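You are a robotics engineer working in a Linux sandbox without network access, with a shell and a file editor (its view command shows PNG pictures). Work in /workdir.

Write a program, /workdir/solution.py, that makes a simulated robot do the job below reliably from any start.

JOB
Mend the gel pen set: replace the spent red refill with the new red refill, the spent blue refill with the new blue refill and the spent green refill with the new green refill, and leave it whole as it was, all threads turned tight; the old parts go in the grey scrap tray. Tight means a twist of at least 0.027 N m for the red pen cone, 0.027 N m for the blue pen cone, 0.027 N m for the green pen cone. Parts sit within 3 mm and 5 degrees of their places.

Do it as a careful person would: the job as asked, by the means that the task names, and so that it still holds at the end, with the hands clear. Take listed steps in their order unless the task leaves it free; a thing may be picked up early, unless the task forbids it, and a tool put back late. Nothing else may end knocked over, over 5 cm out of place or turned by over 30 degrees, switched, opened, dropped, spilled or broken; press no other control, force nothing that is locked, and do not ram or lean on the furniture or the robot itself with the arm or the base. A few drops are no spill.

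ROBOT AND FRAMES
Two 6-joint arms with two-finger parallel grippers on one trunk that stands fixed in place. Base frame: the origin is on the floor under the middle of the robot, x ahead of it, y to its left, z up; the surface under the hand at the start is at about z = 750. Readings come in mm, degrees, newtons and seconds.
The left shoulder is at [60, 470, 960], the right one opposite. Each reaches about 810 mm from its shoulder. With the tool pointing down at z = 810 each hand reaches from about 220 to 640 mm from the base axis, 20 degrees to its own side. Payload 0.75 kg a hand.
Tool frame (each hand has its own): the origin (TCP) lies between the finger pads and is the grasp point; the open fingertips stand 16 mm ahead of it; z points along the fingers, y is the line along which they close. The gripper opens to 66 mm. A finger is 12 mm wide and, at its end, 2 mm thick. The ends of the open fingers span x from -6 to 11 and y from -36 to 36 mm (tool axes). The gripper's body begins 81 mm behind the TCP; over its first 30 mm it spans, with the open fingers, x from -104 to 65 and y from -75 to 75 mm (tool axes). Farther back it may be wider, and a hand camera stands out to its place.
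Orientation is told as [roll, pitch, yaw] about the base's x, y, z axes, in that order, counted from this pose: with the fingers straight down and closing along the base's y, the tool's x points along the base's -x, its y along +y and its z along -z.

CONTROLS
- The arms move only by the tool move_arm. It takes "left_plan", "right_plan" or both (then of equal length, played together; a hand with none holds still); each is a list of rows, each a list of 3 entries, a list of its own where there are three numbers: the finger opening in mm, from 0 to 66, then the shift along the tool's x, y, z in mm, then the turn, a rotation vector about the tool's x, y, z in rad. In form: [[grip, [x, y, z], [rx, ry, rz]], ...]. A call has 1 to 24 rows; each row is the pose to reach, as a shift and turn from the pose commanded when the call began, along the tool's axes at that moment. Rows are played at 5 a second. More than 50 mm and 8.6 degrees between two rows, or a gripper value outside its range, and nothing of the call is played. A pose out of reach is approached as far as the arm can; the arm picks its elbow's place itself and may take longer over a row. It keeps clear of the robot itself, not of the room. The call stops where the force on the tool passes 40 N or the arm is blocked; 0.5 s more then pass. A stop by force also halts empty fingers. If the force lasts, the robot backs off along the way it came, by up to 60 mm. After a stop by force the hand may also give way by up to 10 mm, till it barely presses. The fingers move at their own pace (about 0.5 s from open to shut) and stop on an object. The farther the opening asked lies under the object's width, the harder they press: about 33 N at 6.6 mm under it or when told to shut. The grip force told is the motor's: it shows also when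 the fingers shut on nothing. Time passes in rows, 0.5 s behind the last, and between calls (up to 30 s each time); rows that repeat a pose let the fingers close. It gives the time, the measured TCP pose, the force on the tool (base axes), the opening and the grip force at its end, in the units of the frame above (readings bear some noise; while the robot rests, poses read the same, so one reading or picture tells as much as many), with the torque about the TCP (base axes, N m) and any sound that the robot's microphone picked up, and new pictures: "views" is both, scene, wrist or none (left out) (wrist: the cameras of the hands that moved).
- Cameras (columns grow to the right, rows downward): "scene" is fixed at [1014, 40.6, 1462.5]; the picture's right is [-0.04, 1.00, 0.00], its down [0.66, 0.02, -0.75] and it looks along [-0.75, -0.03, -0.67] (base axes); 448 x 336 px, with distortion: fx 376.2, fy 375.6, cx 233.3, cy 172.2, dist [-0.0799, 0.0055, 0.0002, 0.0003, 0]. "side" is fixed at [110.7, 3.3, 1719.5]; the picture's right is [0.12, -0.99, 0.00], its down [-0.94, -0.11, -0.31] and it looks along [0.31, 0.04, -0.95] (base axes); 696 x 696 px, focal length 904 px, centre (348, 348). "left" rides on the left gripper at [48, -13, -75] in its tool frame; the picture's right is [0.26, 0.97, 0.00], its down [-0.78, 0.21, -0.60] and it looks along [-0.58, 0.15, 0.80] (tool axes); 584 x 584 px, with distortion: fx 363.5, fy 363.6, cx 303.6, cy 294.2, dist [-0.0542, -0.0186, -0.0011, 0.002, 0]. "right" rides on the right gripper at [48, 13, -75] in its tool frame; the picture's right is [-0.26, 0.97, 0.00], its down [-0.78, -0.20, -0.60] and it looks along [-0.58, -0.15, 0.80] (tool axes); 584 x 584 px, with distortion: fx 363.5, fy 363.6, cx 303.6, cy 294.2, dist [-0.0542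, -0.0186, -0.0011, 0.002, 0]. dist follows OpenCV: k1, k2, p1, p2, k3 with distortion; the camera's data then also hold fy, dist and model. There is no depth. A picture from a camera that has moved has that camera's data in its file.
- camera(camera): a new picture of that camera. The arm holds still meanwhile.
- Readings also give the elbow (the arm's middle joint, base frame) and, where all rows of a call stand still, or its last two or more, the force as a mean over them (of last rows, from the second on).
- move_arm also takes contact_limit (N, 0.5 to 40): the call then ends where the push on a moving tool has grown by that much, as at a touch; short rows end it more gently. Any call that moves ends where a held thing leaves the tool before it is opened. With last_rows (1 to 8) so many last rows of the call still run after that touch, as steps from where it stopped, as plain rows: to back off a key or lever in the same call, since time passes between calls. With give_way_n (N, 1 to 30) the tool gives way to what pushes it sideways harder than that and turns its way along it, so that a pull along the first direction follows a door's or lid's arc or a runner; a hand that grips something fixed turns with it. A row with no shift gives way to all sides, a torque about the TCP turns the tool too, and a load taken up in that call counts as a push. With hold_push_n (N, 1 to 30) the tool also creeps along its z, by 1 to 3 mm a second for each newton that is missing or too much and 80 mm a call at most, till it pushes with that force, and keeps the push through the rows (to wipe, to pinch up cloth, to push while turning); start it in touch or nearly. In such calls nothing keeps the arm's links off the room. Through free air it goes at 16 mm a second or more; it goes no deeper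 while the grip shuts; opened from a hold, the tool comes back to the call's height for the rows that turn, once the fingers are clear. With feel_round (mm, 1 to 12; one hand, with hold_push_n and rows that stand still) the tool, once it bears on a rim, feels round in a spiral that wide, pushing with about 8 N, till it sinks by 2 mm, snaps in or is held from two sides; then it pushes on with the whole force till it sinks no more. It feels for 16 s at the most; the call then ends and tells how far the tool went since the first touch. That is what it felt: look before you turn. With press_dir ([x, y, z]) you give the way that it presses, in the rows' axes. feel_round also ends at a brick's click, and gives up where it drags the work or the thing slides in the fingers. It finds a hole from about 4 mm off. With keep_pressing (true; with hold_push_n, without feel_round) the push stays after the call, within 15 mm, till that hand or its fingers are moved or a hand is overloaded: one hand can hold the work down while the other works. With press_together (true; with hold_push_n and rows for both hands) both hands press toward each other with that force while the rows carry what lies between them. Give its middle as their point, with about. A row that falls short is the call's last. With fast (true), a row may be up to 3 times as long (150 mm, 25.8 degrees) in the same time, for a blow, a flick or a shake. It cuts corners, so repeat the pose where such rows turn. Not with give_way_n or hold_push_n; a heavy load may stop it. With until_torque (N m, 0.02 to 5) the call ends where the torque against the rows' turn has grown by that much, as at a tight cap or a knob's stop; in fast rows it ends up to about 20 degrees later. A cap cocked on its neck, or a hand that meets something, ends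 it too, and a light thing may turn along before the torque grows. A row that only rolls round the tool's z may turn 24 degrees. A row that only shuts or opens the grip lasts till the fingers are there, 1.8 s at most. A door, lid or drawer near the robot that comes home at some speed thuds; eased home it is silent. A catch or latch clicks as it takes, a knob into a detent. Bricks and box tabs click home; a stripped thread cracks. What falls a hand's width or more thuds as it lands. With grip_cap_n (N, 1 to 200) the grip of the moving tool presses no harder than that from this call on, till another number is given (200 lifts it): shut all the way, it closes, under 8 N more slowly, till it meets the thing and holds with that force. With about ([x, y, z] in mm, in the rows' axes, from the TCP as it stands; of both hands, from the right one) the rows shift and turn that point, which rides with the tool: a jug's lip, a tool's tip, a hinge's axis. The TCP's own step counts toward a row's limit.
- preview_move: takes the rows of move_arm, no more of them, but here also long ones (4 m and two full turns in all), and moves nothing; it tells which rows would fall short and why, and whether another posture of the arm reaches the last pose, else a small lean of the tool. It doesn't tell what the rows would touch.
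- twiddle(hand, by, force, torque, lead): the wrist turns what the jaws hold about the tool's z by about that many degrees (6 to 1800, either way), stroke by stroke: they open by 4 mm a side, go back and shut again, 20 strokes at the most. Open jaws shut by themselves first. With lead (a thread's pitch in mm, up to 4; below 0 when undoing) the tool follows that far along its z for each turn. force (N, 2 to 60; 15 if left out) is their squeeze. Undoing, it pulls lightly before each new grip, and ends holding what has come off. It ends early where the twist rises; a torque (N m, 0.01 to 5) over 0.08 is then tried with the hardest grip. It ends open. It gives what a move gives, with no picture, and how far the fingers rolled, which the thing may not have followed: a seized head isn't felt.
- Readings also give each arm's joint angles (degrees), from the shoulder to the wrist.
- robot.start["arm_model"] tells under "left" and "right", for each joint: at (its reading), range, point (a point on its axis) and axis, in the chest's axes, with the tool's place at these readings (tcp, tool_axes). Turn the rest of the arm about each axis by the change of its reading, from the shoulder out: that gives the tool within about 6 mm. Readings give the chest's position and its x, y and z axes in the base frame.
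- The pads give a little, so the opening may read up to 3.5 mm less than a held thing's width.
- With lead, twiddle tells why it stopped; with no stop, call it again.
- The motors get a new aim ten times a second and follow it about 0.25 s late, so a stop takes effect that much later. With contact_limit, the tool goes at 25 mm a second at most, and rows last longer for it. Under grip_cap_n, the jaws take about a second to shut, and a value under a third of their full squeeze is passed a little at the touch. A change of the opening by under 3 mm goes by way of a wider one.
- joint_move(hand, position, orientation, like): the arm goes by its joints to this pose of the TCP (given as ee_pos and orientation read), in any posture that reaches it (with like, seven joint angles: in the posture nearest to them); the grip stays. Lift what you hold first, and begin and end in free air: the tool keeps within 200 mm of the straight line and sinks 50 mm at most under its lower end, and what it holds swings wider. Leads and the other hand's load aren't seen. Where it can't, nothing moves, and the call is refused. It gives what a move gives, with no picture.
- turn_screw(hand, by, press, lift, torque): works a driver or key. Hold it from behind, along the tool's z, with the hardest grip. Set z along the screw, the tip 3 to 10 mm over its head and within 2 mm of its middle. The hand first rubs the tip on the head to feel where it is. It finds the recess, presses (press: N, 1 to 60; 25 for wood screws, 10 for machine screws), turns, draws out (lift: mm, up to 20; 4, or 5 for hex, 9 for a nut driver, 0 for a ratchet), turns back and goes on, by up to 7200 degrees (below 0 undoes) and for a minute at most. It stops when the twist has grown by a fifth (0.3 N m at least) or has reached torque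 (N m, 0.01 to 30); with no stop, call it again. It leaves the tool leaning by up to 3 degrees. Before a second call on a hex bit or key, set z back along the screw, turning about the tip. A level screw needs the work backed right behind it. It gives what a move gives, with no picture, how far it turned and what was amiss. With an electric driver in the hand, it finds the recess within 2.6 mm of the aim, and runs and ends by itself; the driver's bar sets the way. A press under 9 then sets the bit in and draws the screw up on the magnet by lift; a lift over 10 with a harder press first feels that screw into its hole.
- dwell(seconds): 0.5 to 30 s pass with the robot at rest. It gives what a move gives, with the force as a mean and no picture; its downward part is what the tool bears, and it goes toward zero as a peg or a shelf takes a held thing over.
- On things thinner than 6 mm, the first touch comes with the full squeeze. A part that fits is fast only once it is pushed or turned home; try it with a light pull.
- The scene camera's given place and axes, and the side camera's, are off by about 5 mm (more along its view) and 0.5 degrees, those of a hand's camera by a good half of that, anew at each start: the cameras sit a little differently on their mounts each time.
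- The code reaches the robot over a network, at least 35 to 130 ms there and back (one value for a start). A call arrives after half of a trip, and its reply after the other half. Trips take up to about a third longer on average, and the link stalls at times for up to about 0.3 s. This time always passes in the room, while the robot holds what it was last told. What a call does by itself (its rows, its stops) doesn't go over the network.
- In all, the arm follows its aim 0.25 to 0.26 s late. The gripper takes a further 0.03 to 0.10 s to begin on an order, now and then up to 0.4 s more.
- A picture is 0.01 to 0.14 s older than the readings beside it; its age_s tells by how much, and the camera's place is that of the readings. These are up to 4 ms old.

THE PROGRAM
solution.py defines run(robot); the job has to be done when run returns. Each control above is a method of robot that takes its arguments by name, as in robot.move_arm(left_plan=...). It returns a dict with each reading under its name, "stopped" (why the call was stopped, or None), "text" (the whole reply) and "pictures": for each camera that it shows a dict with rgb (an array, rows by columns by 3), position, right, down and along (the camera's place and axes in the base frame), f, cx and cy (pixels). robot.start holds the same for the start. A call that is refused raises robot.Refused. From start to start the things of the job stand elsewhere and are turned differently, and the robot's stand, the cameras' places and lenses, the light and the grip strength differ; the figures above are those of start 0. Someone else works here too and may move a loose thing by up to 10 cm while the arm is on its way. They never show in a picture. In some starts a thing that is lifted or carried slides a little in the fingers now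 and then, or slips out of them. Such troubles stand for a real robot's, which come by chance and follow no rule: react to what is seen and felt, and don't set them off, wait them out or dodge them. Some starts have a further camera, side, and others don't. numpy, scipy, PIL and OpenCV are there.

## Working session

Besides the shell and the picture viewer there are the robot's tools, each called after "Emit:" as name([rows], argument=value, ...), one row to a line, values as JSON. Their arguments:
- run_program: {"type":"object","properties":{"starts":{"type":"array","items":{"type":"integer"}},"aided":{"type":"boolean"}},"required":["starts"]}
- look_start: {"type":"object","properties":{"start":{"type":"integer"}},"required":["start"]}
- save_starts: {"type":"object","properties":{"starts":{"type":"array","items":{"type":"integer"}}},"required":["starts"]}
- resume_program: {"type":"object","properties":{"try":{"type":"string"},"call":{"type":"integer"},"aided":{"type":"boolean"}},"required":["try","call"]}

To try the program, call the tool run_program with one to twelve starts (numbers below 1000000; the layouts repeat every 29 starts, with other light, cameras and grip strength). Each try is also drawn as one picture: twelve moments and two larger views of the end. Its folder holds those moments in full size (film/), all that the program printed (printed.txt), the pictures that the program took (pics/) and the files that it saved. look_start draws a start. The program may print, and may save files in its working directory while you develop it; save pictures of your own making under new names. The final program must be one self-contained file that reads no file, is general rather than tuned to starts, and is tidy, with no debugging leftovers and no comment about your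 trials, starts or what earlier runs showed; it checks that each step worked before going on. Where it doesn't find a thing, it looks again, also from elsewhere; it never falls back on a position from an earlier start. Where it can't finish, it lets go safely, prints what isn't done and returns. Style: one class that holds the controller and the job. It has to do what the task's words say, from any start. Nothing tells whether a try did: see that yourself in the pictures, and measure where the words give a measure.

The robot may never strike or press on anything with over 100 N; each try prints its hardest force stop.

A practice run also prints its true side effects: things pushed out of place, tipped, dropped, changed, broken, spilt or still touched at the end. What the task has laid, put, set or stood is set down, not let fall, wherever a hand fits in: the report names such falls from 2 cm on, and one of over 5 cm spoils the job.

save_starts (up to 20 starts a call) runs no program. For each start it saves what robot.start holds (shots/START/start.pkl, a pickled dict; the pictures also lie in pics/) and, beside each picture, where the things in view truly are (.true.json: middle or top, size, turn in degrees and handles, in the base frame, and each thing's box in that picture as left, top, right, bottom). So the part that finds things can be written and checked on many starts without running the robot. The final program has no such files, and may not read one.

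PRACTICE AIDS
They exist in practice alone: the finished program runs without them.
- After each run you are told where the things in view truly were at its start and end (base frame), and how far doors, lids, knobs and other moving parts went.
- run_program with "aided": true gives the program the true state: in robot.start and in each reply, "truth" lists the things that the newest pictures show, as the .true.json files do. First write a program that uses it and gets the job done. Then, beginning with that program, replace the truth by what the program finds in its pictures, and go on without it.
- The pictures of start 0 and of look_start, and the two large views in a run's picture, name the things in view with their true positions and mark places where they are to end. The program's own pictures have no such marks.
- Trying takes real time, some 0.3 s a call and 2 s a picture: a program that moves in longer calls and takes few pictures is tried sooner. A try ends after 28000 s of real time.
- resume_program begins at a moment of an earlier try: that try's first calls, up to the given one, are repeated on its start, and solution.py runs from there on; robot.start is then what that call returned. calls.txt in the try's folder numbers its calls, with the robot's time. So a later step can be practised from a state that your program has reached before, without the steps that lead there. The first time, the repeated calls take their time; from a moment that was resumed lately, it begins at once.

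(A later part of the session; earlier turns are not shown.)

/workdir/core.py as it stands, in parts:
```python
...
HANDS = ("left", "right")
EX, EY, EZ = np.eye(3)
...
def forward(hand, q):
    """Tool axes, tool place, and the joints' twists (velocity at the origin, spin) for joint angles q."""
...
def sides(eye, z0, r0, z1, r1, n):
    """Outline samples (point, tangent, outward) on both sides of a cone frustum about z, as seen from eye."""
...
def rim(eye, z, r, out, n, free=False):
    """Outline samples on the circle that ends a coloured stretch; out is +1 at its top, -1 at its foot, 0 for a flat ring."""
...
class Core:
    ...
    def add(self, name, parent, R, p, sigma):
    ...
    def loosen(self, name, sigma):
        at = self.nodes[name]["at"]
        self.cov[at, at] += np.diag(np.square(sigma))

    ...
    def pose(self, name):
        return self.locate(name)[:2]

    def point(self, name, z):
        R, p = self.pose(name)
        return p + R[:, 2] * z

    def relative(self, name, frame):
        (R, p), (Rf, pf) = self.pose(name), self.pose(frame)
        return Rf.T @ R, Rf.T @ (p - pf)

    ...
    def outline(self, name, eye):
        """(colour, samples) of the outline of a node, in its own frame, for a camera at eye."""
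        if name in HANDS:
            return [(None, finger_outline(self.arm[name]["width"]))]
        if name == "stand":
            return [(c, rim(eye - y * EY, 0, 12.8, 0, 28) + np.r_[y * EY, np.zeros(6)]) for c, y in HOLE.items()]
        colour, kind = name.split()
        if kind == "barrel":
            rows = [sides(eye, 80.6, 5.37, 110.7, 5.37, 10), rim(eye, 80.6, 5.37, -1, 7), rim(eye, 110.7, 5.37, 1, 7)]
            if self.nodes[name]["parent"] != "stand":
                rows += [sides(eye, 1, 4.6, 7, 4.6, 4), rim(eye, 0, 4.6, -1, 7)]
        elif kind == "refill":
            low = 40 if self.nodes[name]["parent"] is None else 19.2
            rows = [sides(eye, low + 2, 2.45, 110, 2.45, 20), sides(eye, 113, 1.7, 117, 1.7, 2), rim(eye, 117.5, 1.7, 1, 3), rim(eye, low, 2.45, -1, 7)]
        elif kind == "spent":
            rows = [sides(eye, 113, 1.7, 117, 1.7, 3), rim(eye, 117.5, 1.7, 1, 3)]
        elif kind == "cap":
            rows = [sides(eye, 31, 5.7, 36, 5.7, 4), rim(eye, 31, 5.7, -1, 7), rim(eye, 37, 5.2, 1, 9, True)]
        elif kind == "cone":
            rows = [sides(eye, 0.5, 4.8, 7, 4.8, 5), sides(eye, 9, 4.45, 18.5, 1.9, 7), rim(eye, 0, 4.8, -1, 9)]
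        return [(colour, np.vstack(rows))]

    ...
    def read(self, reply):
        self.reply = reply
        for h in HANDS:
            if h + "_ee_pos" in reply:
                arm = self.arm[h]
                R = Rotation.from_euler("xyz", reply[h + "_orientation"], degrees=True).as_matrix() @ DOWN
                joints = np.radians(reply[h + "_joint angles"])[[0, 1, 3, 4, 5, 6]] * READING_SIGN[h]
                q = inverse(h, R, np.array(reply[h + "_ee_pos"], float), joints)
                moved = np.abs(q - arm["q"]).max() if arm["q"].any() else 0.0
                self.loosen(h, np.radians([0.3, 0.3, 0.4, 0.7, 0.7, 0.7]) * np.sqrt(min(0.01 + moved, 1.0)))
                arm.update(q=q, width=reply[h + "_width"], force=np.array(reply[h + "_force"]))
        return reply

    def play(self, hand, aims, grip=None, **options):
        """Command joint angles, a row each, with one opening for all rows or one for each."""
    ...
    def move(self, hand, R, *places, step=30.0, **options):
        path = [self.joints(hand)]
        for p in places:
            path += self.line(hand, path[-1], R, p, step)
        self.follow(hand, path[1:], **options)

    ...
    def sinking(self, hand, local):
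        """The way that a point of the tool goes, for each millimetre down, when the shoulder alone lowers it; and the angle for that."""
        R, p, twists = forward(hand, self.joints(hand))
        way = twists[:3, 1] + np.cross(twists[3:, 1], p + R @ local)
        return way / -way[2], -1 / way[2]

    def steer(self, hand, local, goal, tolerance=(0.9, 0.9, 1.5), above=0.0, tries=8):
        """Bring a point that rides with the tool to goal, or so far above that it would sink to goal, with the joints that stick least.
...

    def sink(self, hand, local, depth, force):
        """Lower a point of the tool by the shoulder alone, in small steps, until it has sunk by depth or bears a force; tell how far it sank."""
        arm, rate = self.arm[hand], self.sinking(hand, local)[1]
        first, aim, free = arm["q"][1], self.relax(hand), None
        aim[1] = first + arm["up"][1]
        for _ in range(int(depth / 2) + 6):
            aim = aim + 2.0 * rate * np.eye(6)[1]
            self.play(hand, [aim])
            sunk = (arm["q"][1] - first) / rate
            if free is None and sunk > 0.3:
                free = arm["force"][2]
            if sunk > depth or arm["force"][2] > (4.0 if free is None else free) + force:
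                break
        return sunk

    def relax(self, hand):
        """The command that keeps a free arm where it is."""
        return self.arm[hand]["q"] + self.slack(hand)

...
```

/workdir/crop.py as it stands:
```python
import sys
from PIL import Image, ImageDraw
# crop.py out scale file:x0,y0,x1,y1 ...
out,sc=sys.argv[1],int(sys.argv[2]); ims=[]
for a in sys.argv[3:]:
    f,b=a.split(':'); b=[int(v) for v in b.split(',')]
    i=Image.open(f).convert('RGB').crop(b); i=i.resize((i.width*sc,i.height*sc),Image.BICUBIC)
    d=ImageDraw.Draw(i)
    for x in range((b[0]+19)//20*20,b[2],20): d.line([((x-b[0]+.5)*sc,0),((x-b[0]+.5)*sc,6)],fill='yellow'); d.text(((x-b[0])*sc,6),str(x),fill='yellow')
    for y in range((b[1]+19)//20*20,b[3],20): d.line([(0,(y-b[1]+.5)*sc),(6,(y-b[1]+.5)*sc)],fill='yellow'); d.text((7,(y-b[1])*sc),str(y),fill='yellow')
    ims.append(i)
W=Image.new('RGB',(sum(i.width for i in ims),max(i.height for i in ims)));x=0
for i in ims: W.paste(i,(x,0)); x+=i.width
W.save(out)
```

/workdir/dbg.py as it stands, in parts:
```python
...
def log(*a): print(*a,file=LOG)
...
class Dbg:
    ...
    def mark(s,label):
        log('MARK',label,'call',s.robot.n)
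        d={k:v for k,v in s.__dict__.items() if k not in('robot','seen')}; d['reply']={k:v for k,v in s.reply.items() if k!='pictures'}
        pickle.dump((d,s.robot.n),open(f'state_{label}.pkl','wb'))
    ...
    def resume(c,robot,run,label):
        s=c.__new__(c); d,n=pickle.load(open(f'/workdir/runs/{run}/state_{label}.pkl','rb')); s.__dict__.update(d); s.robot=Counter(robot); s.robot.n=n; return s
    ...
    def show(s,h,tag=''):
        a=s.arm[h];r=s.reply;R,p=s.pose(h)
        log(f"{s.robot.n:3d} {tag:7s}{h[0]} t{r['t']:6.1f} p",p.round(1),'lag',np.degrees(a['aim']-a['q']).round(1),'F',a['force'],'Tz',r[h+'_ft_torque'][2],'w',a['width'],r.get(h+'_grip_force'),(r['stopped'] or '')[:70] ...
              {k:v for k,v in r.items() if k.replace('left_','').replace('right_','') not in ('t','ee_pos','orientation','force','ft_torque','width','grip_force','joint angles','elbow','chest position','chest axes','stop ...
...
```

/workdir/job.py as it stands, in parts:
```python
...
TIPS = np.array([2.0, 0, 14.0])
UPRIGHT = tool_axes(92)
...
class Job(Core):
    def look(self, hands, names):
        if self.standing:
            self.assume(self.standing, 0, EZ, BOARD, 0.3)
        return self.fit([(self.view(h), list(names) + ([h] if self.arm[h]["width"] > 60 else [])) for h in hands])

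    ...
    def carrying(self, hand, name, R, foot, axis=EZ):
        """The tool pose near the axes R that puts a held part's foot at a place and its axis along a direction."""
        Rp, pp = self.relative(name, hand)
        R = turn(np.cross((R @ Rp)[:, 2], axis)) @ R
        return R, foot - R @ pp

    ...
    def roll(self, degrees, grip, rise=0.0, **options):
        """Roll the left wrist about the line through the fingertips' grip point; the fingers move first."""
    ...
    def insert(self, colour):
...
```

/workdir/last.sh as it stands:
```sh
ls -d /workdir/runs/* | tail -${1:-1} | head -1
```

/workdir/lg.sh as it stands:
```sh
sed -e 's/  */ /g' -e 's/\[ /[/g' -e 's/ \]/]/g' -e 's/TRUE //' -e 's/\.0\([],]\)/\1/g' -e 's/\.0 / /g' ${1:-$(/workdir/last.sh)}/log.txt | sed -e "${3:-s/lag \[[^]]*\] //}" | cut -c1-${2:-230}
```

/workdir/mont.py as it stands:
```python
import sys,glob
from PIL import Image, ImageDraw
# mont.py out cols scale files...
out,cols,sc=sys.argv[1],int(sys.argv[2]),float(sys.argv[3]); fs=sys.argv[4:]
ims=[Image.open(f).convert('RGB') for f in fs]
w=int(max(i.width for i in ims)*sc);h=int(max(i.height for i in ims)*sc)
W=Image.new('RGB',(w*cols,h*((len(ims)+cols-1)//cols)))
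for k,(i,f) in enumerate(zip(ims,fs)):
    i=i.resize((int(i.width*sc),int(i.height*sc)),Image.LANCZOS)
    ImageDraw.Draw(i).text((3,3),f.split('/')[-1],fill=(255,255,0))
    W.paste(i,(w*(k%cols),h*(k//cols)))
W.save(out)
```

```bash
cd /workdir && ./lg.sh "" 170 | grep -v "barrel \[" 
```

```text
 fit041 L:rrefi 43/48 L:rbarr 14/27 R:rrefi 21/25 R:rbarr 20/21
 red refill [330, 72, 951] y -97 t 2 est mid [331.1 69.7 949.5] tilt [-1.7 0.5]
168 steer l t 169.3 p [327.9 72.6 1006.1] F [1.2 -1.7 0.5] Tz 0 w 4 27.4 
169 steer l t 170 p [328.3 71.3 1005.7] F [0.2 -0.6 -1.3] Tz -0.02 w 4 28.1 
170 steer l t 170.8 p [328.5 72.5 1005.5] F [2.2 -2.7 -1.] Tz 0.06 w 4 28.1 
171 steer l t 171.5 p [328.4 72.5 1005.5] F [1.8 -3.5 -0.1] Tz -0.02 w 4 28.1 
 miss [-0.3 0.3 -4.4] tilt [10.8 -13.5] steps 4
 fit042 L:rrefi 43/48 L:rbarr 14/27 R:rrefi 7/9 R:rbarr 20/21
 red refill [330, 73, 950] y -95 t 2 est mid [330.7 71.3 948.3] tilt [-1.5 0.4]
174 steer l t 172.4 p [327.5 72. 1005.2] F [0.8 -2. 0.1] Tz 0.02 w 4 27.9 
175 steer l t 173.2 p [327.9 72.7 1005.2] F [-0.6 -0.6 -2.4] Tz -0.01 w 4 28.3 
176 steer l t 173.9 p [328.3 71.8 1005.5] F [4.7 -6. 1.9] Tz -0.02 w 4 28.1 
177 steer l t 174.6 p [328.4 72.1 1005.3] F [5.3 -4.9 0.5] Tz -0.01 w 4 27.9 
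178 steer l t 175.4 p [327.4 73.3 1004.8] F [1. -1.6 0.3] Tz 0.01 w 4 28 
179 steer l t 176.1 p [327.7 71.6 1005.3] F [3.1 -4.7 0.5] Tz 0.01 w 4 28.4 
180 steer l t 176.9 p [328. 72.1 1005.1] F [3.2 -5.9 0.8] Tz -0.01 w 4 28 
181 steer l t 177.6 p [327. 72.8 1004.8] F [2.3 -4.8 -0.4] Tz 0 w 4 28.2 
 miss [0.7 -0.1 -4.] tilt [10.7 -13.3] steps 8
 fit043 L:rrefi 43/48 L:rbarr 15/27 R:rrefi 6/7 R:rbarr 20/21
 red refill [329, 73, 949] y -96 t 2 est mid [329.4 71.8 948.2] tilt [-1.7 0.3]
184 steer l t 178.5 p [328.2 71.9 1005.] F [4.2 -6.8 1.8] Tz 0.03 w 4 28.1 
185 steer l t 179.3 p [326.2 73.4 1004.1] F [0.5 -2.5 0.7] Tz 0.01 w 4 28.3 
186 steer l t 180.3 p [328.9 71.6 1004.9] F [2.8 -5.6 1.6] Tz 0.05 w 4 27.7 
187 steer l t 181 p [327.5 72.4 1004.6] F [1.7 -0.3 -0.8] Tz -0.03 w 4 28 
 miss [-0.7 0.3 -4.] tilt [10.8 -13.3] steps 4
188 sink l t 181.8 p [326.8 72.3 1002.3] F [-2.8 3.7 -0.5] Tz -0.01 w 4 28.4 
189 sink l t 182.5 p [326.9 71.9 1001.3] F [-2. 2.9 3.] Tz 0 w 4 27.7 
190 move l t 184.1 p [332. 71.1 1005.8] F [0.2 -1.6 4.4] Tz 0 w 4 27.6 
 fit044 L:rrefi 42/48 L:rbarr 16/34 R:rrefi 18/24 R:rbarr 19/21
 red refill [332, 72, 950] y -96 t 1 est mid [332.8 71.5 949.] tilt [-0.2 -0.2]
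 miss [-0.3 0.7 -5.] tilt [9.1 -12.7] steps 0
193 sink l t 185 p [331.6 71.1 1004.5] F [-1.5 0.4 2.3] Tz -0.01 w 4 28.7 
194 sink l t 185.8 p [331.5 71.2 1003.6] F [-0.7 -0.1 3.1] Tz -0.01 w 4 28.2 
195 sink l t 186.6 p [331.1 71.4 999.2] F [-5.5 6. -1.4] Tz 0.04 w 4 28.2 
196 sink l t 187.3 p [331.2 71.4 999.2] F [-3.6 4.4 3.1] Tz 0 w 4 28.1 
197 sink l t 188 p [331.7 71. 999.2] F [-1.7 1.8 5.6] Tz -0.02 w 4 28 
198 move l t 189.6 p [331. 70.6 1003.] F [0.9 -1.6 2.5] Tz -0.04 w 4 27.4 
 fit045 L:rrefi 42/48 L:rbarr 16/39 R:rrefi 14/19 R:rbarr 19/21
 red refill [331, 72, 948] y -96 t 0 est mid [330.8 71.5 946.6] tilt [0.3 -0.4]
201 steer l t 190.5 p [332. 71.7 1006.6] F [1.5 -1.1 -4.6] Tz 0.01 w 4 28.2 
202 steer l t 191.2 p [332.2 72. 1005.9] F [0.4 -1.2 3.6] Tz -0.04 w 4 28 
203 steer l t 192 p [332.7 71.8 1006.7] F [-4.2 5.6 -3.3] Tz 0.01 w 4 27.9 
204 steer l t 192.7 p [333.5 71.8 1004.7] F [0.6 0. 3.4] Tz 0.03 w 4 27.4 
205 steer l t 193.7 p [333.3 72.2 1003.3] F [-3.7 4.9 -3.4] Tz -0.05 w 4 27.9 
206 steer l t 194.4 p [334.6 71.5 1005.4] F [1.2 -1.7 -2.6] Tz -0.01 w 4 28.3 
207 steer l t 195.2 p [334.5 72.1 1007.5] F [-4.3 5. -2.2] Tz 0 w 4 28.2 
208 move l t 195.9 p [334.9 70.7 1003.6] F [0.1 0.5 3.7] Tz -0.01 w 4 28 
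 miss [-1.4 2.3 -3.2] tilt [9.2 -12.7] steps 8
 fit046 L:rrefi 42/48 L:rbarr 16/29 R:rrefi 21/27 R:rbarr 20/21
 red refill [335, 71, 948] y -92 t 1 est mid [334.4 71.2 946.9] tilt [0.3 0.4]
211 steer l t 196.8 p [333.9 72.6 1004.4] F [1.7 -0.9 -4.1] Tz -0.02 w 4 28.1 
 miss [-0.4 -0.1 -4.] tilt [9. -12.3] steps 1
 fit047 L:rrefi 43/48 L:rbarr 16/36 R:rrefi 18/23 R:rbarr 19/21
 red refill [334, 74, 950] y -92 t 1 est mid [333.2 73.4 948.3] tilt [0.4 0.1]
214 steer l t 197.8 p [333.7 72.3 1005.] F [0.1 0.9 0.] Tz -0.02 w 4 27.7 
 miss [-0.1 0.4 -4.8] tilt [9. -12.4] steps 1
215 sink l t 198.6 p [333.7 72.1 1003.2] F [-2. 2.6 0.8] Tz -0.04 w 4 27.9 
216 sink l t 199.3 p [334.2 71.6 1002.3] F [0.1 -2. 3.3] Tz 0.02 w 4 28 
217 sink l t 200.1 p [333.8 72. 997.1] F [-4.5 6.6 -2.2] Tz 0.01 w 4 28.1 
218 sink l t 200.8 p [333.8 72. 995.4] F [-4. 4.5 -0.2] Tz 0.02 w 4 27.7 
 fit048 L:rrefi 42/48 L:rbarr 18/42 R:rrefi 18/22 R:rbarr 18/21
 red refill [333, 74, 940] y -91 t 1 est mid [332.4 73.6 939.4] tilt [1. -0.6]
221 move l t 203.3 p [332.5 70.9 929.6] F [0.2 -0.5 3.6] Tz 0 w 4 27.8 
 fit049 L:rrefi 18/39 L:rbarr 20/42 R:rrefi 7/37 R:rbarr 19/21
 red refill [334, 73, 874] y -94 t 1 est mid [333.3 73.2 873.9] tilt [-0.4 -0.2]
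224 move l t 205.3 p [333.8 70.8 899.6] F [0. 0. 3.2] Tz -0.02 w 4 28.1 
 fit050 L:rrefi 7/31 L:rbarr 17/41 R:rrefi 10/40 R:rbarr 17/21
 red refill [334, 72, 844] y -94 t 1 est mid [333.6 72.6 844.3] tilt [0.1 0.4]
227 insert l t 206.7 p [335.2 72.8 899.8] F [-2.9 3.6 -2.4] Tz 0.02 w 15.7 0 
228 move l t 208 p [333.8 73.1 944.5] F [0.9 -1.6 -4.5] Tz -0.02 w 15.7 0.1 
 fit051 L:rrefi 20/36 L:rbarr 20/42 R:rrefi 16/48 R:rbarr 18/21
 red refill [333, 72, 831] y -95 t 2 est mid [333.1 73.2 831.2] tilt [0.3 -0.]
MARK inserted call 230
232 swing l t 214.4 p [287.2 171.1 937.3] F [5.5 -7.5 -1.3] Tz 0.02 w 21.9 0.1 
233 move l t 215.8 p [285. 176.3 829.4] F [0.9 -0.8 2.5] Tz 0.03 w 21.9 0 
 fit052 L:rcone 27/33
 red cone [288, 174, 768] y 104 t 0 est mid [287. 173.1 768.7] tilt [0. 0.]
235 move l t 217.4 p [288.9 173. 780.7] F [0.3 -0.7 3.] Tz 0.03 w 21.9 0 
 fit053 L:rcone 13/33
 red cone [288, 174, 768] y 104 t 0 est mid [286.7 173.1 768.7] tilt [0. 0.]
237 steer l t 218.3 p [288.3 175.9 778.5] F [0. 0.9 0.] Tz -0.02 w 21.9 0.1 
238 steer l t 219.1 p [286.2 174.6 778.3] F [-0.5 0.2 0.1] Tz -0.03 w 21.9 0 
 miss [0.8 0.4 0.2] tilt [-1.4 0.3] steps 2
239 take l t 220 p [286.1 174.4 778.4] F [-0.8 0.2 0.3] Tz 0.02 w 9.7 4.1 
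240 move l t 221.1 p [286.9 174.1 797.9] F [0.2 0.5 -6.] Tz 0.04 w 8.6 18 
241 move l t 222.7 p [286.4 175.4 934.6] F [0.2 -0.3 -4.1] Tz 0.04 w 8.6 18.3 
 fit054 L:rcone 13/21
 red cone [285, 174, 928] y 104 t 1 est mid [285.9 174.4 925.2] tilt [1.1 0.4]
MARK conepicked call 242
243 move l t 224.1 p [334.8 76.2 924.7] F [-6.3 8.6 -2.2] Tz 0.01 w 8.6 17.8 
 fit055 L:rcone 16/21 L:rbarr 18/34 R:rcone 0/6 R:rbarr 17/21
 red cone [335, 77, 915] y 102 t 1 est mid [334.3 77.3 915.] tilt [0.9 -0.8]
246 move l t 225.2 p [335.4 72.4 918.3] F [-1.1 0.7 3.2] Tz 0 w 8.6 17.7 
 fit056 L:rcone 15/21 L:rbarr 19/37 R:rcone 2/10 R:rbarr 18/21
 red cone [335, 71, 909] y 102 t 1 est mid [334.7 73.8 900.6] tilt [0.5 -0.1]
MARK coneover call 248
```

```bash
cd /workdir && r=runs/023_start1; python crop.py m.png 2 $r/fit055_left.jpg:480,330,760,650 $r/fit056_left.jpg:480,330,760,650 $r/fit056_right.jpg:480,560,800,880; python mont.py m2.png 2 0.7 $r/fit05[23]_left.jpg $r/fit050_*.jpg
```

```text
(no output)
```

View /workdir/m.png

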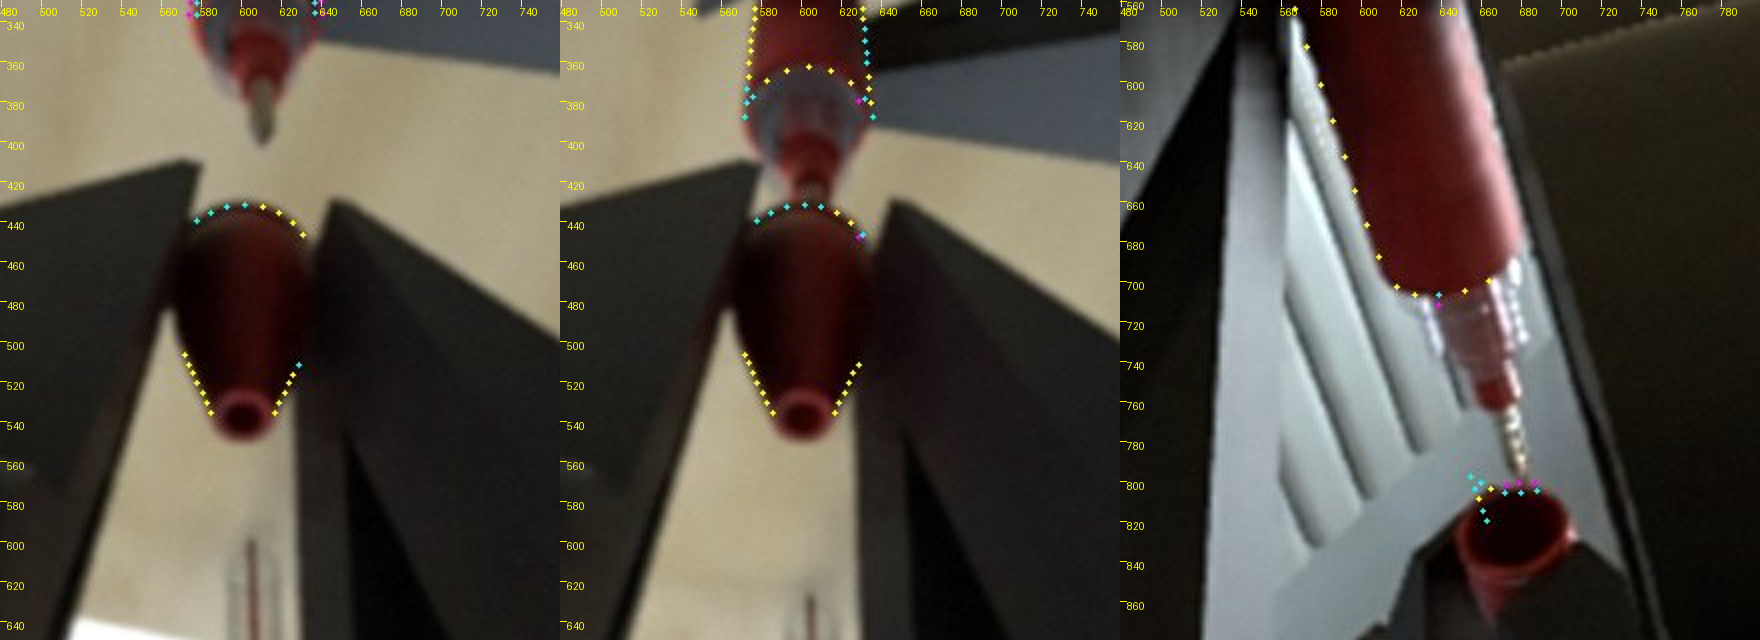

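View /workdir/m2.png

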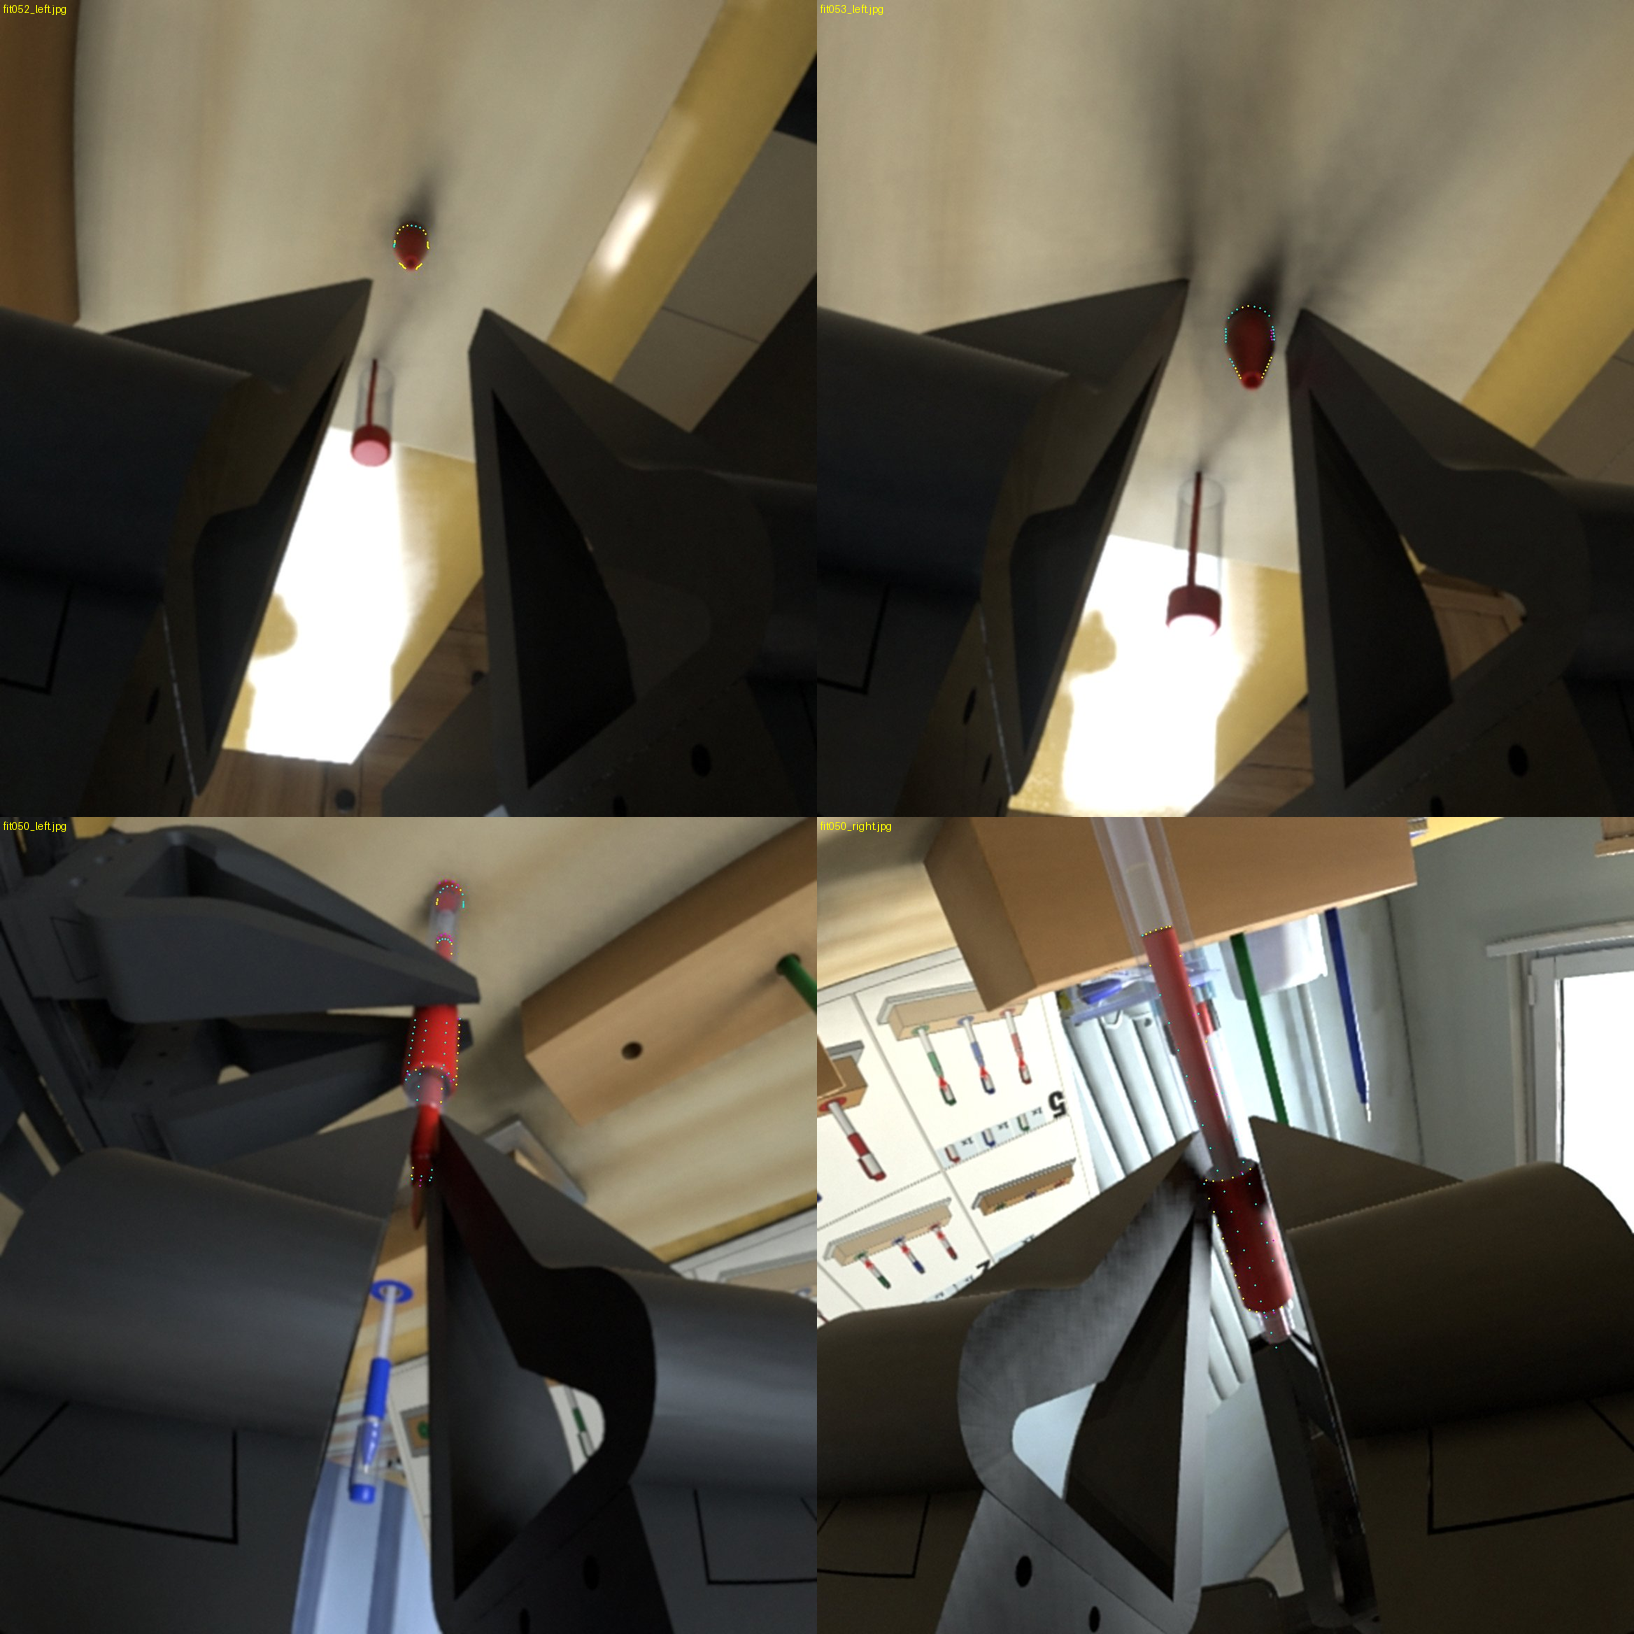

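```bash
cd /workdir && python - <<'E'
s=open('core.py').read()
s=s.replace('''        elif kind == "refill":
            low =''','''        elif kind == "refill" and parent == colour + " barrel":
            rows = [sides(eye, 22, 2.45, 66, 2.45, 10), sides(eye, 113.5, 1.7, 117, 1.7, 3), rim(eye, 19.2, 2.45, -1, 7)]
        elif kind == "refill":
            low =''')
s=s.replace('''        colour, kind = name.split()
        if kind == "barrel":''','''        (colour, kind), parent = name.split(), self.nodes[name]["parent"]
        if kind == "barrel":''')
s=s.replace('if self.nodes[name]["parent"] != "stand":','if parent != "stand":').replace('low = 40 if self.nodes[name]["parent"] is None else 19.2','low = 40 if parent is None else 19.2')
s=s.replace('rim(eye, 0, 4.8, -1, 9)]','rim(eye, 0, 4.8, -1, 13, parent in HANDS), rim(eye, 19.4, 1.65, 1, 5, True)]')
s=s.replace('force=np.array(reply[h + "_force"]))','force=np.array(reply[h + "_force"]), torque=1000 * np.array(reply[h + "_ft_torque"]))')
old=s[s.index('    def sink('):s.index('    def relax(')]
new='''    def bearing(self, hand):
        """The upward force on the tool, as the shoulder joint feels it."""
        arm = self.arm[hand]
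        _, p, twists = forward(hand, arm["q"])
        way = twists[:3, 1] + np.cross(twists[3:, 1], p)
        return (arm["force"] @ way + arm["torque"] @ twists[3:, 1]) / way[2]

    def sink(self, hand, local, depth, force):
        """Lower a point of the tool by the shoulder alone, in small steps, until it has sunk by depth or bears a force; tell how far it sank."""
        arm, rate = self.arm[hand], self.sinking(hand, local)[1]
        first, aim = arm["q"][1], self.relax(hand)
        aim[1] = first + arm["up"][1]
        for _ in range(int(depth / 2) + 6):
            aim = aim + 2.0 * rate * np.eye(6)[1]
            self.play(hand, [aim])
            sunk = (arm["q"][1] - first) / rate
            if sunk > depth or self.bearing(hand) > 3 + force:
                break
        return sunk

'''
s=s.replace(old,new)
open('core.py','w').write(s)
d=open('dbg.py').read()
d=d.replace("'Tz',r[h+'_ft_torque'][2],","'T',r[h+'_ft_torque'],'B %.1f'%s.bearing(h),")
open('dbg.py','w').write(d)
E
cat > solution.py <<'E'
import sys; sys.path.insert(0,'/workdir')
from dbg import *
from job import *
class X(Dbg,Job): pass
def run(robot):
    s=X.resume(robot,'023_start1','coneover'); sp=s.spread
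    s.read(robot.start)
    s.focus=['red pen barrel','red pen cone']
    cone,barrel,refill=N=['red cone','red barrel','red refill']
    def rel(tag):
        R,p=s.relative(cone,barrel); log('   >>',tag,'foot in barrel',s.pose(barrel)[0]@(p-121*EZ),'tilt',np.degrees(s.pose(cone)[0][:2,2]-s.pose(barrel)[0][:2,2]),'in hand',s.relative(cone,'left')[1])
    s.add(cone,'left',s.relative(cone,'left')[0],TIPS+5.5*EZ,sp(1.5,[1,1,0])); s.loosen('left',np.radians([.5]*6)); s.loosen('right',np.radians([.5]*6)); s.look(HANDS,N); rel('first')
    foot=lambda: s.relative(cone,'left')[1]
    R,p=s.carrying('left',cone,UPRIGHT,s.point(barrel,126),s.pose(barrel)[0][:,2])
    s.move('left',R,p,step=5); s.look(HANDS,N); rel('above')
    s.steer('left',foot(),s.point(barrel,121),(.55,.55,1.5),above=4); s.look(HANDS,N); rel('steered'); s.mark('aligned')
    h=s.relative(cone,barrel)[1][2]-121
    log('sank',s.sink('left',foot(),h+6,4)); s.look(HANDS,N); rel('down'); s.mark('down')
    s.roll(300,0,-1.2,grip_cap_n=15); s.look(HANDS,N); rel('rolled'); s.mark('rolled')
E
```

```text
(no output)
```

Emit:
resume_program(try="023_start1", call=248, aided=true)

```text
start 1: the program ran to its end; ended at 237 s after 20 calls; force stops 0; side effects: gel red is still touched; gel red cone is still touched; picture: runs/024_start1/film.png
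truly, at the start (base frame, mm): red pen barrel middle [460.0, 0.0, 827.0], turned -90.0 degrees; new red refill middle [400.0, 100.0, 823.0], turned -90.0 degrees; blue pen barrel middle [460.0, -70.0, 827.0], turned -90.0 degrees; new blue refill middle [400.0, 200.0, 823.0], turned -90.0 degrees; green pen barrel middle [460.0, -140.0, 827.0], turned -90.0 degrees; new green refill middle [400.0, 150.0, 823.0], turned -90.0 degrees; red pen cone middle [460.0, 0.0, 890.0], turned -90.0 degrees; red pen cap middle [460.0, -1.0, 897.0], turned -90.0 degrees; blue pen cone middle [460.0, -70.0, 890.0], turned -90.0 degrees; blue pen cap middle [460.0, -72.0, 897.0], turned -90.0 degrees; green pen cone middle [460.0, -140.0, 890.0], turned -90.0 degrees; green pen cap middle [460.0, -141.0, 897.0], turned -90.0 degrees; spent red refill middle [460.0, 0.0, 839.0], turned -90.0 degrees; spent green refill middle [460.0, -140.0, 839.0], turned -90.0 degrees; grey scrap tray top [390.0, -305.0, 763.0], turned -90.0 degrees; gel pen work board middle [400.0, -70.0, 774.0], turned -90.0 degrees
truly, at the end (base frame, mm): red pen barrel middle [333.0, 73.0, 819.0], turned -66.0 degrees; new red refill middle [332.0, 73.0, 831.0], turned -95.0 degrees; blue pen barrel middle [460.0, -70.0, 827.0], turned -90.0 degrees; new blue refill middle [400.0, 200.0, 823.0], turned -90.0 degrees; green pen barrel middle [460.0, -140.0, 827.0], turned -90.0 degrees; new green refill middle [400.0, 150.0, 823.0], turned -90.0 degrees; red pen cone middle [334.0, 73.0, 884.0], turned 161.0 degrees; red pen cap middle [284.0, 223.0, 777.0], turned -70.0 degrees; blue pen cone middle [460.0, -70.0, 890.0], turned -90.0 degrees; blue pen cap middle [460.0, -71.0, 897.0], turned -90.0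 degrees; green pen cone middle [460.0, -140.0, 890.0], turned -90.0 degrees; green pen cap middle [460.0, -141.0, 897.0], turned -90.0 degrees; spent red refill middle [384.0, -293.0, 766.0], turned -90.0 degrees; spent blue refill middle [460.0, -70.0, 839.0], turned -90.0 degrees; grey scrap tray top [390.0, -302.0, 763.0], turned -90.0 degrees; gel pen work board middle [400.0, -70.0, 774.0], turned -90.0 degrees
```

```bash
cd /workdir && ./lg.sh "" 190
```

```text
 fit057 L:rcone 22/33 L:rbarr 19/37 L:rrefi 2/8 R:rcone 7/15 R:rbarr 19/21 R:rrefi 18/30
 red barrel [333, 72, 820] y -66 t 1 est mid [333.6 72.7 819.5] tilt [0.3 0.4]
 red cone [335, 71, 909] y 102 t 1 est mid [334.7 71.6 907.7] tilt [-0.2 0.4]
 >> first foot in barrel [0.81 -1.6 18.] tilt [-0.51 -0.09] in hand [1.98 0.08 17.89]
251 move l t 226.7 p [334.2 73.6 905.1] F [0.8 -1.5 4.1] T [0.17, 0.08, -0.04] B 3.9 w 9.2 17.4 
 fit058 L:rcone 19/32 L:rbarr 20/36 L:rrefi 0/7 R:rcone 6/15 R:rbarr 17/21 R:rrefi 19/30
 red barrel [333, 72, 820] y -66 t 1 est mid [333.3 72.8 819.5] tilt [0.4 0.4]
 red cone [335, 72, 898] y 103 t 1 est mid [334.4 71.9 897.1] tilt [-0.1 1.]
 >> above foot in barrel [0.65 -1.52 7.45] tilt [-0.43 0.55] in hand [2. 0.07 17.97]
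254 move l t 227.6 p [334.4 74.3 902.4] F [3.2 -4.2 2.1] T [0.12, 0.11, -0.02] B 2.4 w 9.2 17.7 
 miss [-0.4 0.8 -4.5] tilt [-0.7 0.7] steps 1
 fit059 L:rcone 23/32 L:rbarr 20/35 L:rrefi 0/7 R:rcone 3/15 R:rbarr 18/21 R:rrefi 17/30
 red barrel [333, 72, 820] y -66 t 1 est mid [333.4 72.8 819.4] tilt [0.4 0.4]
 red cone [335, 72, 895] y 103 t 1 est mid [334.1 72.4 894.5] tilt [-0.2 1.2]
 >> steered foot in barrel [0.35 -1.02 4.83] tilt [-0.54 0.8] in hand [2.02 0.05 18.02]
MARK aligned call 256
257 sink l t 228.5 p [334. 73.8 901.4] F [-1.1 -0.1 2.9] T [0.15, 0, 0] B 2.6 w 9.2 18.1 
258 sink l t 229.2 p [333.5 74.1 897.5] F [-3.2 3.2 2.3] T [-0.13, -0.09, 0.01] B 2.1 w 9.2 17.6 
259 sink l t 230 p [333.8 74.3 896.3] F [-1.5 2.3 1.1] T [0.06, 0.01, 0.02] B 0.6 w 9.2 17.8 
260 sink l t 230.7 p [334.3 74.1 895.3] F [0.5 -1.2 3.3] T [0.15, 0.16, 0.03] B 3 w 9.2 17.8 
261 sink l t 231.5 p [333.7 74.4 893.2] F [-2.5 2.8 3.2] T [-0.05, -0.13, 0] B 2.9 w 9.2 18.7 
262 sink l t 232.3 p [333.8 74.3 893.1] F [-0.8 -0.2 6.7] T [0.02, -0.01, -0.01] B 6.6 w 9.2 18 
263 sink l t 233.1 p [333.7 74.3 893.1] F [-1. -0.7 8.9] T [0.15, 0.06, -0.03] B 8.6 w 9.2 17.6 
sank 9.193727092277234
 fit060 L:rcone 24/32 L:rbarr 15/31 L:rrefi 0/7 R:rcone 0/15 R:rbarr 18/21 R:rrefi 15/27
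 red barrel [333, 72, 819] y -66 t 1 est mid [333.2 73. 819.5] tilt [0.4 0.4]
 red cone [334, 73, 885] y 102 t 1 est mid [333.7 73.1 884.7] tilt [0.4 0.7]
 >> down foot in barrel [0.09 -0.42 -4.97] tilt [-0.02 0.3] in hand [2.04 0.08 18.05]
MARK down call 265
266 roll l t 236.8 p [333.2 73.7 891.9] F [7.1 -8.1 3.4] T [0.13, 0.04, 0] B 4.6 w 9.2 18 
 fit061 L:rcone 17/33 L:rbarr 13/38 L:rrefi 0/17 R:rcone 2/21 R:rbarr 20/21 R:rrefi 14/30
 red barrel [333, 73, 819] y -66 t 2 est mid [332.8 73.2 819.4] tilt [0.5 0.2]
 red cone [334, 73, 884] y 161 t 3 est mid [336.9 72.4 892.] tilt [-1.3 -0.4]
 >> rolled foot in barrel [3.81 -0.94 2.32] tilt [-1.71 -0.61] in hand [2.09 0.1 17.99]
MARK rolled call 268
```

```bash
cd /workdir && cat > solution.py <<'E'
import sys; sys.path.insert(0,'/workdir')
from dbg import *
from job import *
class X(Dbg,Job): pass
def run(robot):
    s=X.resume(robot,'024_start1','down'); sp=s.spread
    s.read(robot.start)
    s.focus=['red pen barrel','red pen cone']
    cone,barrel,refill=N=['red cone','red barrel','red refill']; N=N[:2]
    s.add(cone,barrel,np.eye(3),116*EZ,sp([.1,.1,.5],0))
    def feel(tag):
        T=[]
        for k in range(4):
            a=s.arm['left']; aim=a['aim'].copy(); aim[5]+=np.radians(6); s.play('left',[aim]); 
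            d=s.robot.dwell(seconds=1.0); T.append((a['torque'][2],1000*d['left_ft_torque'][2],np.degrees(a['aim']-a['q'])[5],1000*d['right_ft_torque'][2]))
        log('   FEEL',tag,np.array(T).T.round(2).tolist(),np.mean(T,0))
    for k in range(4):
        s.roll(276,0,-1.2 if k<3 else 0,grip_cap_n=15); feel(k)
        s.loosen(cone,sp([0,0,1.],0)); s.look(HANDS,N)
        s.roll(-300,17); s.look(HANDS,N); s.steer('left',TIPS,s.point(cone,5.5))
        s.mark(f'stroke{k}')
    s.roll(60,17); feel('free')
    s.move('left',UPRIGHT,s.point(cone,50)); s.look(HANDS,N); s.mark('coned')
E
```

```text
(no output)
```

Emit:
resume_program(try="024_start1", call=265, aided=true)

```text
start 1: the program ran to its end; ended at 317 s after 72 calls; force stops 0; side effects: gel red is still touched; picture: runs/025_start1/film.png
truly, at the start (base frame, mm): red pen barrel middle [460.0, 0.0, 827.0], turned -90.0 degrees; new red refill middle [400.0, 100.0, 823.0], turned -90.0 degrees; blue pen barrel middle [460.0, -70.0, 827.0], turned -90.0 degrees; new blue refill middle [400.0, 200.0, 823.0], turned -90.0 degrees; green pen barrel middle [460.0, -140.0, 827.0], turned -90.0 degrees; new green refill middle [400.0, 150.0, 823.0], turned -90.0 degrees; red pen cone middle [460.0, 0.0, 890.0], turned -90.0 degrees; red pen cap middle [460.0, -1.0, 897.0], turned -90.0 degrees; blue pen cone middle [460.0, -70.0, 890.0], turned -90.0 degrees; blue pen cap middle [460.0, -72.0, 897.0], turned -90.0 degrees; green pen cone middle [460.0, -140.0, 890.0], turned -90.0 degrees; green pen cap middle [460.0, -141.0, 897.0], turned -90.0 degrees; spent red refill middle [460.0, 0.0, 839.0], turned -90.0 degrees; spent green refill middle [460.0, -140.0, 839.0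], turned -90.0 degrees; grey scrap tray top [390.0, -305.0, 763.0], turned -90.0 degrees; gel pen work board middle [400.0, -70.0, 774.0], turned -90.0 degrees
truly, at the end (base frame, mm): red pen barrel middle [333.0, 72.0, 820.0], turned -68.0 degrees; new red refill middle [334.0, 72.0, 831.0], turned -97.0 degrees; blue pen barrel middle [460.0, -70.0, 827.0], turned -90.0 degrees; new blue refill middle [400.0, 200.0, 823.0], turned -90.0 degrees; green pen barrel middle [460.0, -140.0, 827.0], turned -90.0 degrees; new green refill middle [400.0, 150.0, 823.0], turned -90.0 degrees; red pen cone middle [336.0, 72.0, 882.0], turned 99.0 degrees; red pen cap middle [284.0, 223.0, 777.0], turned -70.0 degrees; blue pen cone middle [460.0, -70.0, 890.0], turned -90.0 degrees; blue pen cap middle [460.0, -71.0, 897.0], turned -90.0 degrees; green pen cone middle [460.0, -140.0, 890.0], turned -90.0 degrees; green pen cap middle [460.0, -141.0, 897.0], turned -90.0 degrees; spent red refill middle [384.0, -293.0, 766.0], turned -90.0 degrees; grey scrap tray top [390.0, -302.0, 763.0], turned -90.0 degrees; gel pen work board middle [400.0, -70.0, 774.0], turned -90.0 degrees; pen stand middle [460.0, -70.0, 781.0], turned -90.0 degrees
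```

```bash
cd /workdir && ./lg.sh "" 190 | grep -v " feel l"
```

```text
266 roll l t 236.3 p [333.6 72.8 892.1] F [5.6 -7.4 4.3] T [0.07, 0.06, -0.01] B 5.4 w 9 17.2 
 FEEL 0 [[30, -20, 40, 30], [20, -30, 30, 30], [0.14, 0.04, 0.44, 0.4], [-100, 10, -30, -50]] [20. 12.5 0.25 -42.5]
 fit061 L:rcone 19/32 L:rbarr 16/37 R:rcone 8/11 R:rbarr 20/21
 red barrel [333, 73, 820] y -66 t 1 est mid [333.4 72.8 819.5] tilt [0.4 0.1]
 red cone [334, 73, 884] y 161 t 2 est mid [334. 72.9 883.4] tilt [0.4 0.1]
277 roll l t 249.5 p [335. 73.7 892.6] F [3.9 -5. 1.4] T [0.07, 0.05, -0.03] B 2.1 w 16.8 0.1 
 fit062 L:rcone 34/42 L:rbarr 17/36 R:rcone 7/17 R:rbarr 18/21
 red barrel [333, 73, 820] y -66 t 1 est mid [333.3 72.8 819.5] tilt [0.4 0.2]
 red cone [334, 73, 884] y 162 t 1 est mid [333.8 73. 883.4] tilt [0.4 0.2]
280 steer l t 250.4 p [334. 75.2 891.5] F [0.5 -1.2 -4.9] T [-0.16, -0.08, 0.04] B -4.4 w 16.8 0.1 
281 steer l t 251.1 p [334. 75.1 893.] F [2.5 -3.6 -3.8] T [-0.01, -0.06, -0.01] B -3.1 w 16.8 0 
 miss [0. -0.5 0.3] tilt [-1.3 1.4] steps 2
MARK stroke0 call 281
282 roll l t 254.3 p [333.1 72.3 892.] F [5. -8.1 4.4] T [0.13, 0.04, -0.01] B 5.4 w 8.6 18.5 
 FEEL 1 [[40, 10, 80, 10], [30, 0, 30, -10], [0.46, 0.28, 0.29, 0.51], [-80, -50, -90, 0]] [35. 12.5 0.38 -55.]
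 fit063 L:rcone 21/29 L:rbarr 14/36 R:rcone 7/13 R:rbarr 19/21
 red barrel [333, 72, 820] y -67 t 2 est mid [334.4 72.2 819.5] tilt [0.6 0.1]
 red cone [335, 72, 882] y -137 t 3 est mid [335.1 72.2 882.6] tilt [0.6 0.1]
293 roll l t 267.4 p [335.2 73.9 892.6] F [3.6 -4.8 1.] T [0.13, -0.01, -0.02] B 1.6 w 16.8 0.1 
 fit064 L:rcone 35/42 L:rbarr 18/37 R:rcone 7/18 R:rbarr 20/21
 red barrel [333, 72, 820] y -66 t 1 est mid [334.2 72.2 819.5] tilt [0.5 0.1]
 red cone [335, 72, 883] y -137 t 1 est mid [334.9 72.2 882.5] tilt [0.5 0.1]
 miss [0. 0.5 0.2] tilt [-1.2 0.8] steps 0
MARK stroke1 call 295
296 roll l t 270.7 p [332.9 71.2 891.2] F [4.9 -5.9 1.5] T [0.01, 0.04, 0.04] B 2.5 w 9.1 12.9 
 FEEL 2 [[70, 70, 90, 100], [50, 20, 40, 40], [0.54, 1.03, 0.52, 0.8], [-80, -60, -120, -80]] [82.5 37.5 0.72 -85.]
 fit065 L:rcone 18/33 L:rbarr 14/36 R:rcone 3/11 R:rbarr 16/21
 red barrel [334, 72, 820] y -67 t 2 est mid [334.9 71.8 819.5] tilt [0.7 -0.]
 red cone [336, 72, 882] y 99 t 2 est mid [335.7 71.7 882.1] tilt [0.7 -0.]
307 roll l t 284.1 p [335.7 73.6 891.5] F [4.8 -5.7 1.1] T [0.2, 0.06, -0.05] B 1.7 w 16.7 0 
 fit066 L:rcone 26/42 L:rbarr 17/35 R:rcone 8/18 R:rbarr 16/21
 red barrel [334, 72, 820] y -67 t 2 est mid [334.8 71.8 819.5] tilt [0.6 0.1]
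 red cone [336, 72, 882] y 100 t 2 est mid [335.5 71.8 882.1] tilt [0.6 0.1]
 miss [0.1 0.5 0.6] tilt [-0.8 0.9] steps 0
MARK stroke2 call 309
310 roll l t 287.4 p [333.6 70.2 891.2] F [4.3 -7.9 4.] T [0.14, 0.16, 0.01] B 4.8 w 9 12.4 
 FEEL 3 [[20, 70, 80, 40], [90, 60, 100, 40], [0.35, 0.76, 0.66, 0.58], [-50, -70, -90, -40]] [52.5 72.5 0.59 -62.5]
 fit067 L:rcone 18/34 L:rbarr 15/37 R:rcone 1/12 R:rbarr 9/21
 red barrel [334, 71, 820] y -69 t 4 est mid [335.9 71.4 819.5] tilt [0.8 -0.3]
 red cone [338, 70, 882] y 98 t 4 est mid [336.9 71. 881.5] tilt [0.8 -0.3]
321 roll l t 301 p [338.1 72.1 893.2] F [2.5 -2.6 2.4] T [0.02, 0.07, 0.01] B 2.8 w 17 0 
 fit068 L:rcone 25/42 L:rbarr 16/35 R:rcone 7/16 R:rbarr 10/21
 red barrel [334, 72, 820] y -68 t 3 est mid [335.7 71.4 819.5] tilt [0.7 -0.]
 red cone [337, 71, 882] y 99 t 3 est mid [336.5 71.3 881.8] tilt [0.7 -0.]
324 steer l t 301.9 p [336. 74. 889.2] F [-5.9 5.2 0.3] T [-0.08, -0.17, 0] B -0.5 w 17 0.1 
325 move l t 302.7 p [336.9 72.4 890.8] F [-6. 7. -0.9] T [-0.1, -0.17, 0] B -1.8 w 17 0 
 miss [-0.3 0.6 0.9] tilt [-0.6 1.3] steps 2
MARK stroke3 call 325
326 roll l t 304 p [336.8 72.3 891.7] F [-1.2 0.6 -1.2] T [0.13, 0.06, -0.01] B -1.7 w 17 0.1 
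 FEEL free [[-20, 10, 30, 50], [20, 0, 10, -10], [0.18, 0.41, 0.33, 0.26], [-50, -80, -50, 0]] [17.5 5. 0.3 -45.]
335 move l t 316.8 p [335.7 71.8 923.4] F [1.2 -1. -5.2] T [-0.15, -0.09, 0] B -4.7 w 17 0.1 
 fit069 L:rcone 22/42 L:rbarr 17/31 R:rcone 12/25 R:rbarr 12/21
 red barrel [333, 72, 820] y -68 t 3 est mid [334.8 71.6 819.5] tilt [0.6 0.1]
 red cone [336, 72, 882] y 99 t 3 est mid [335.6 71.5 882.1] tilt [0.6 0.1]
MARK coned call 337
```

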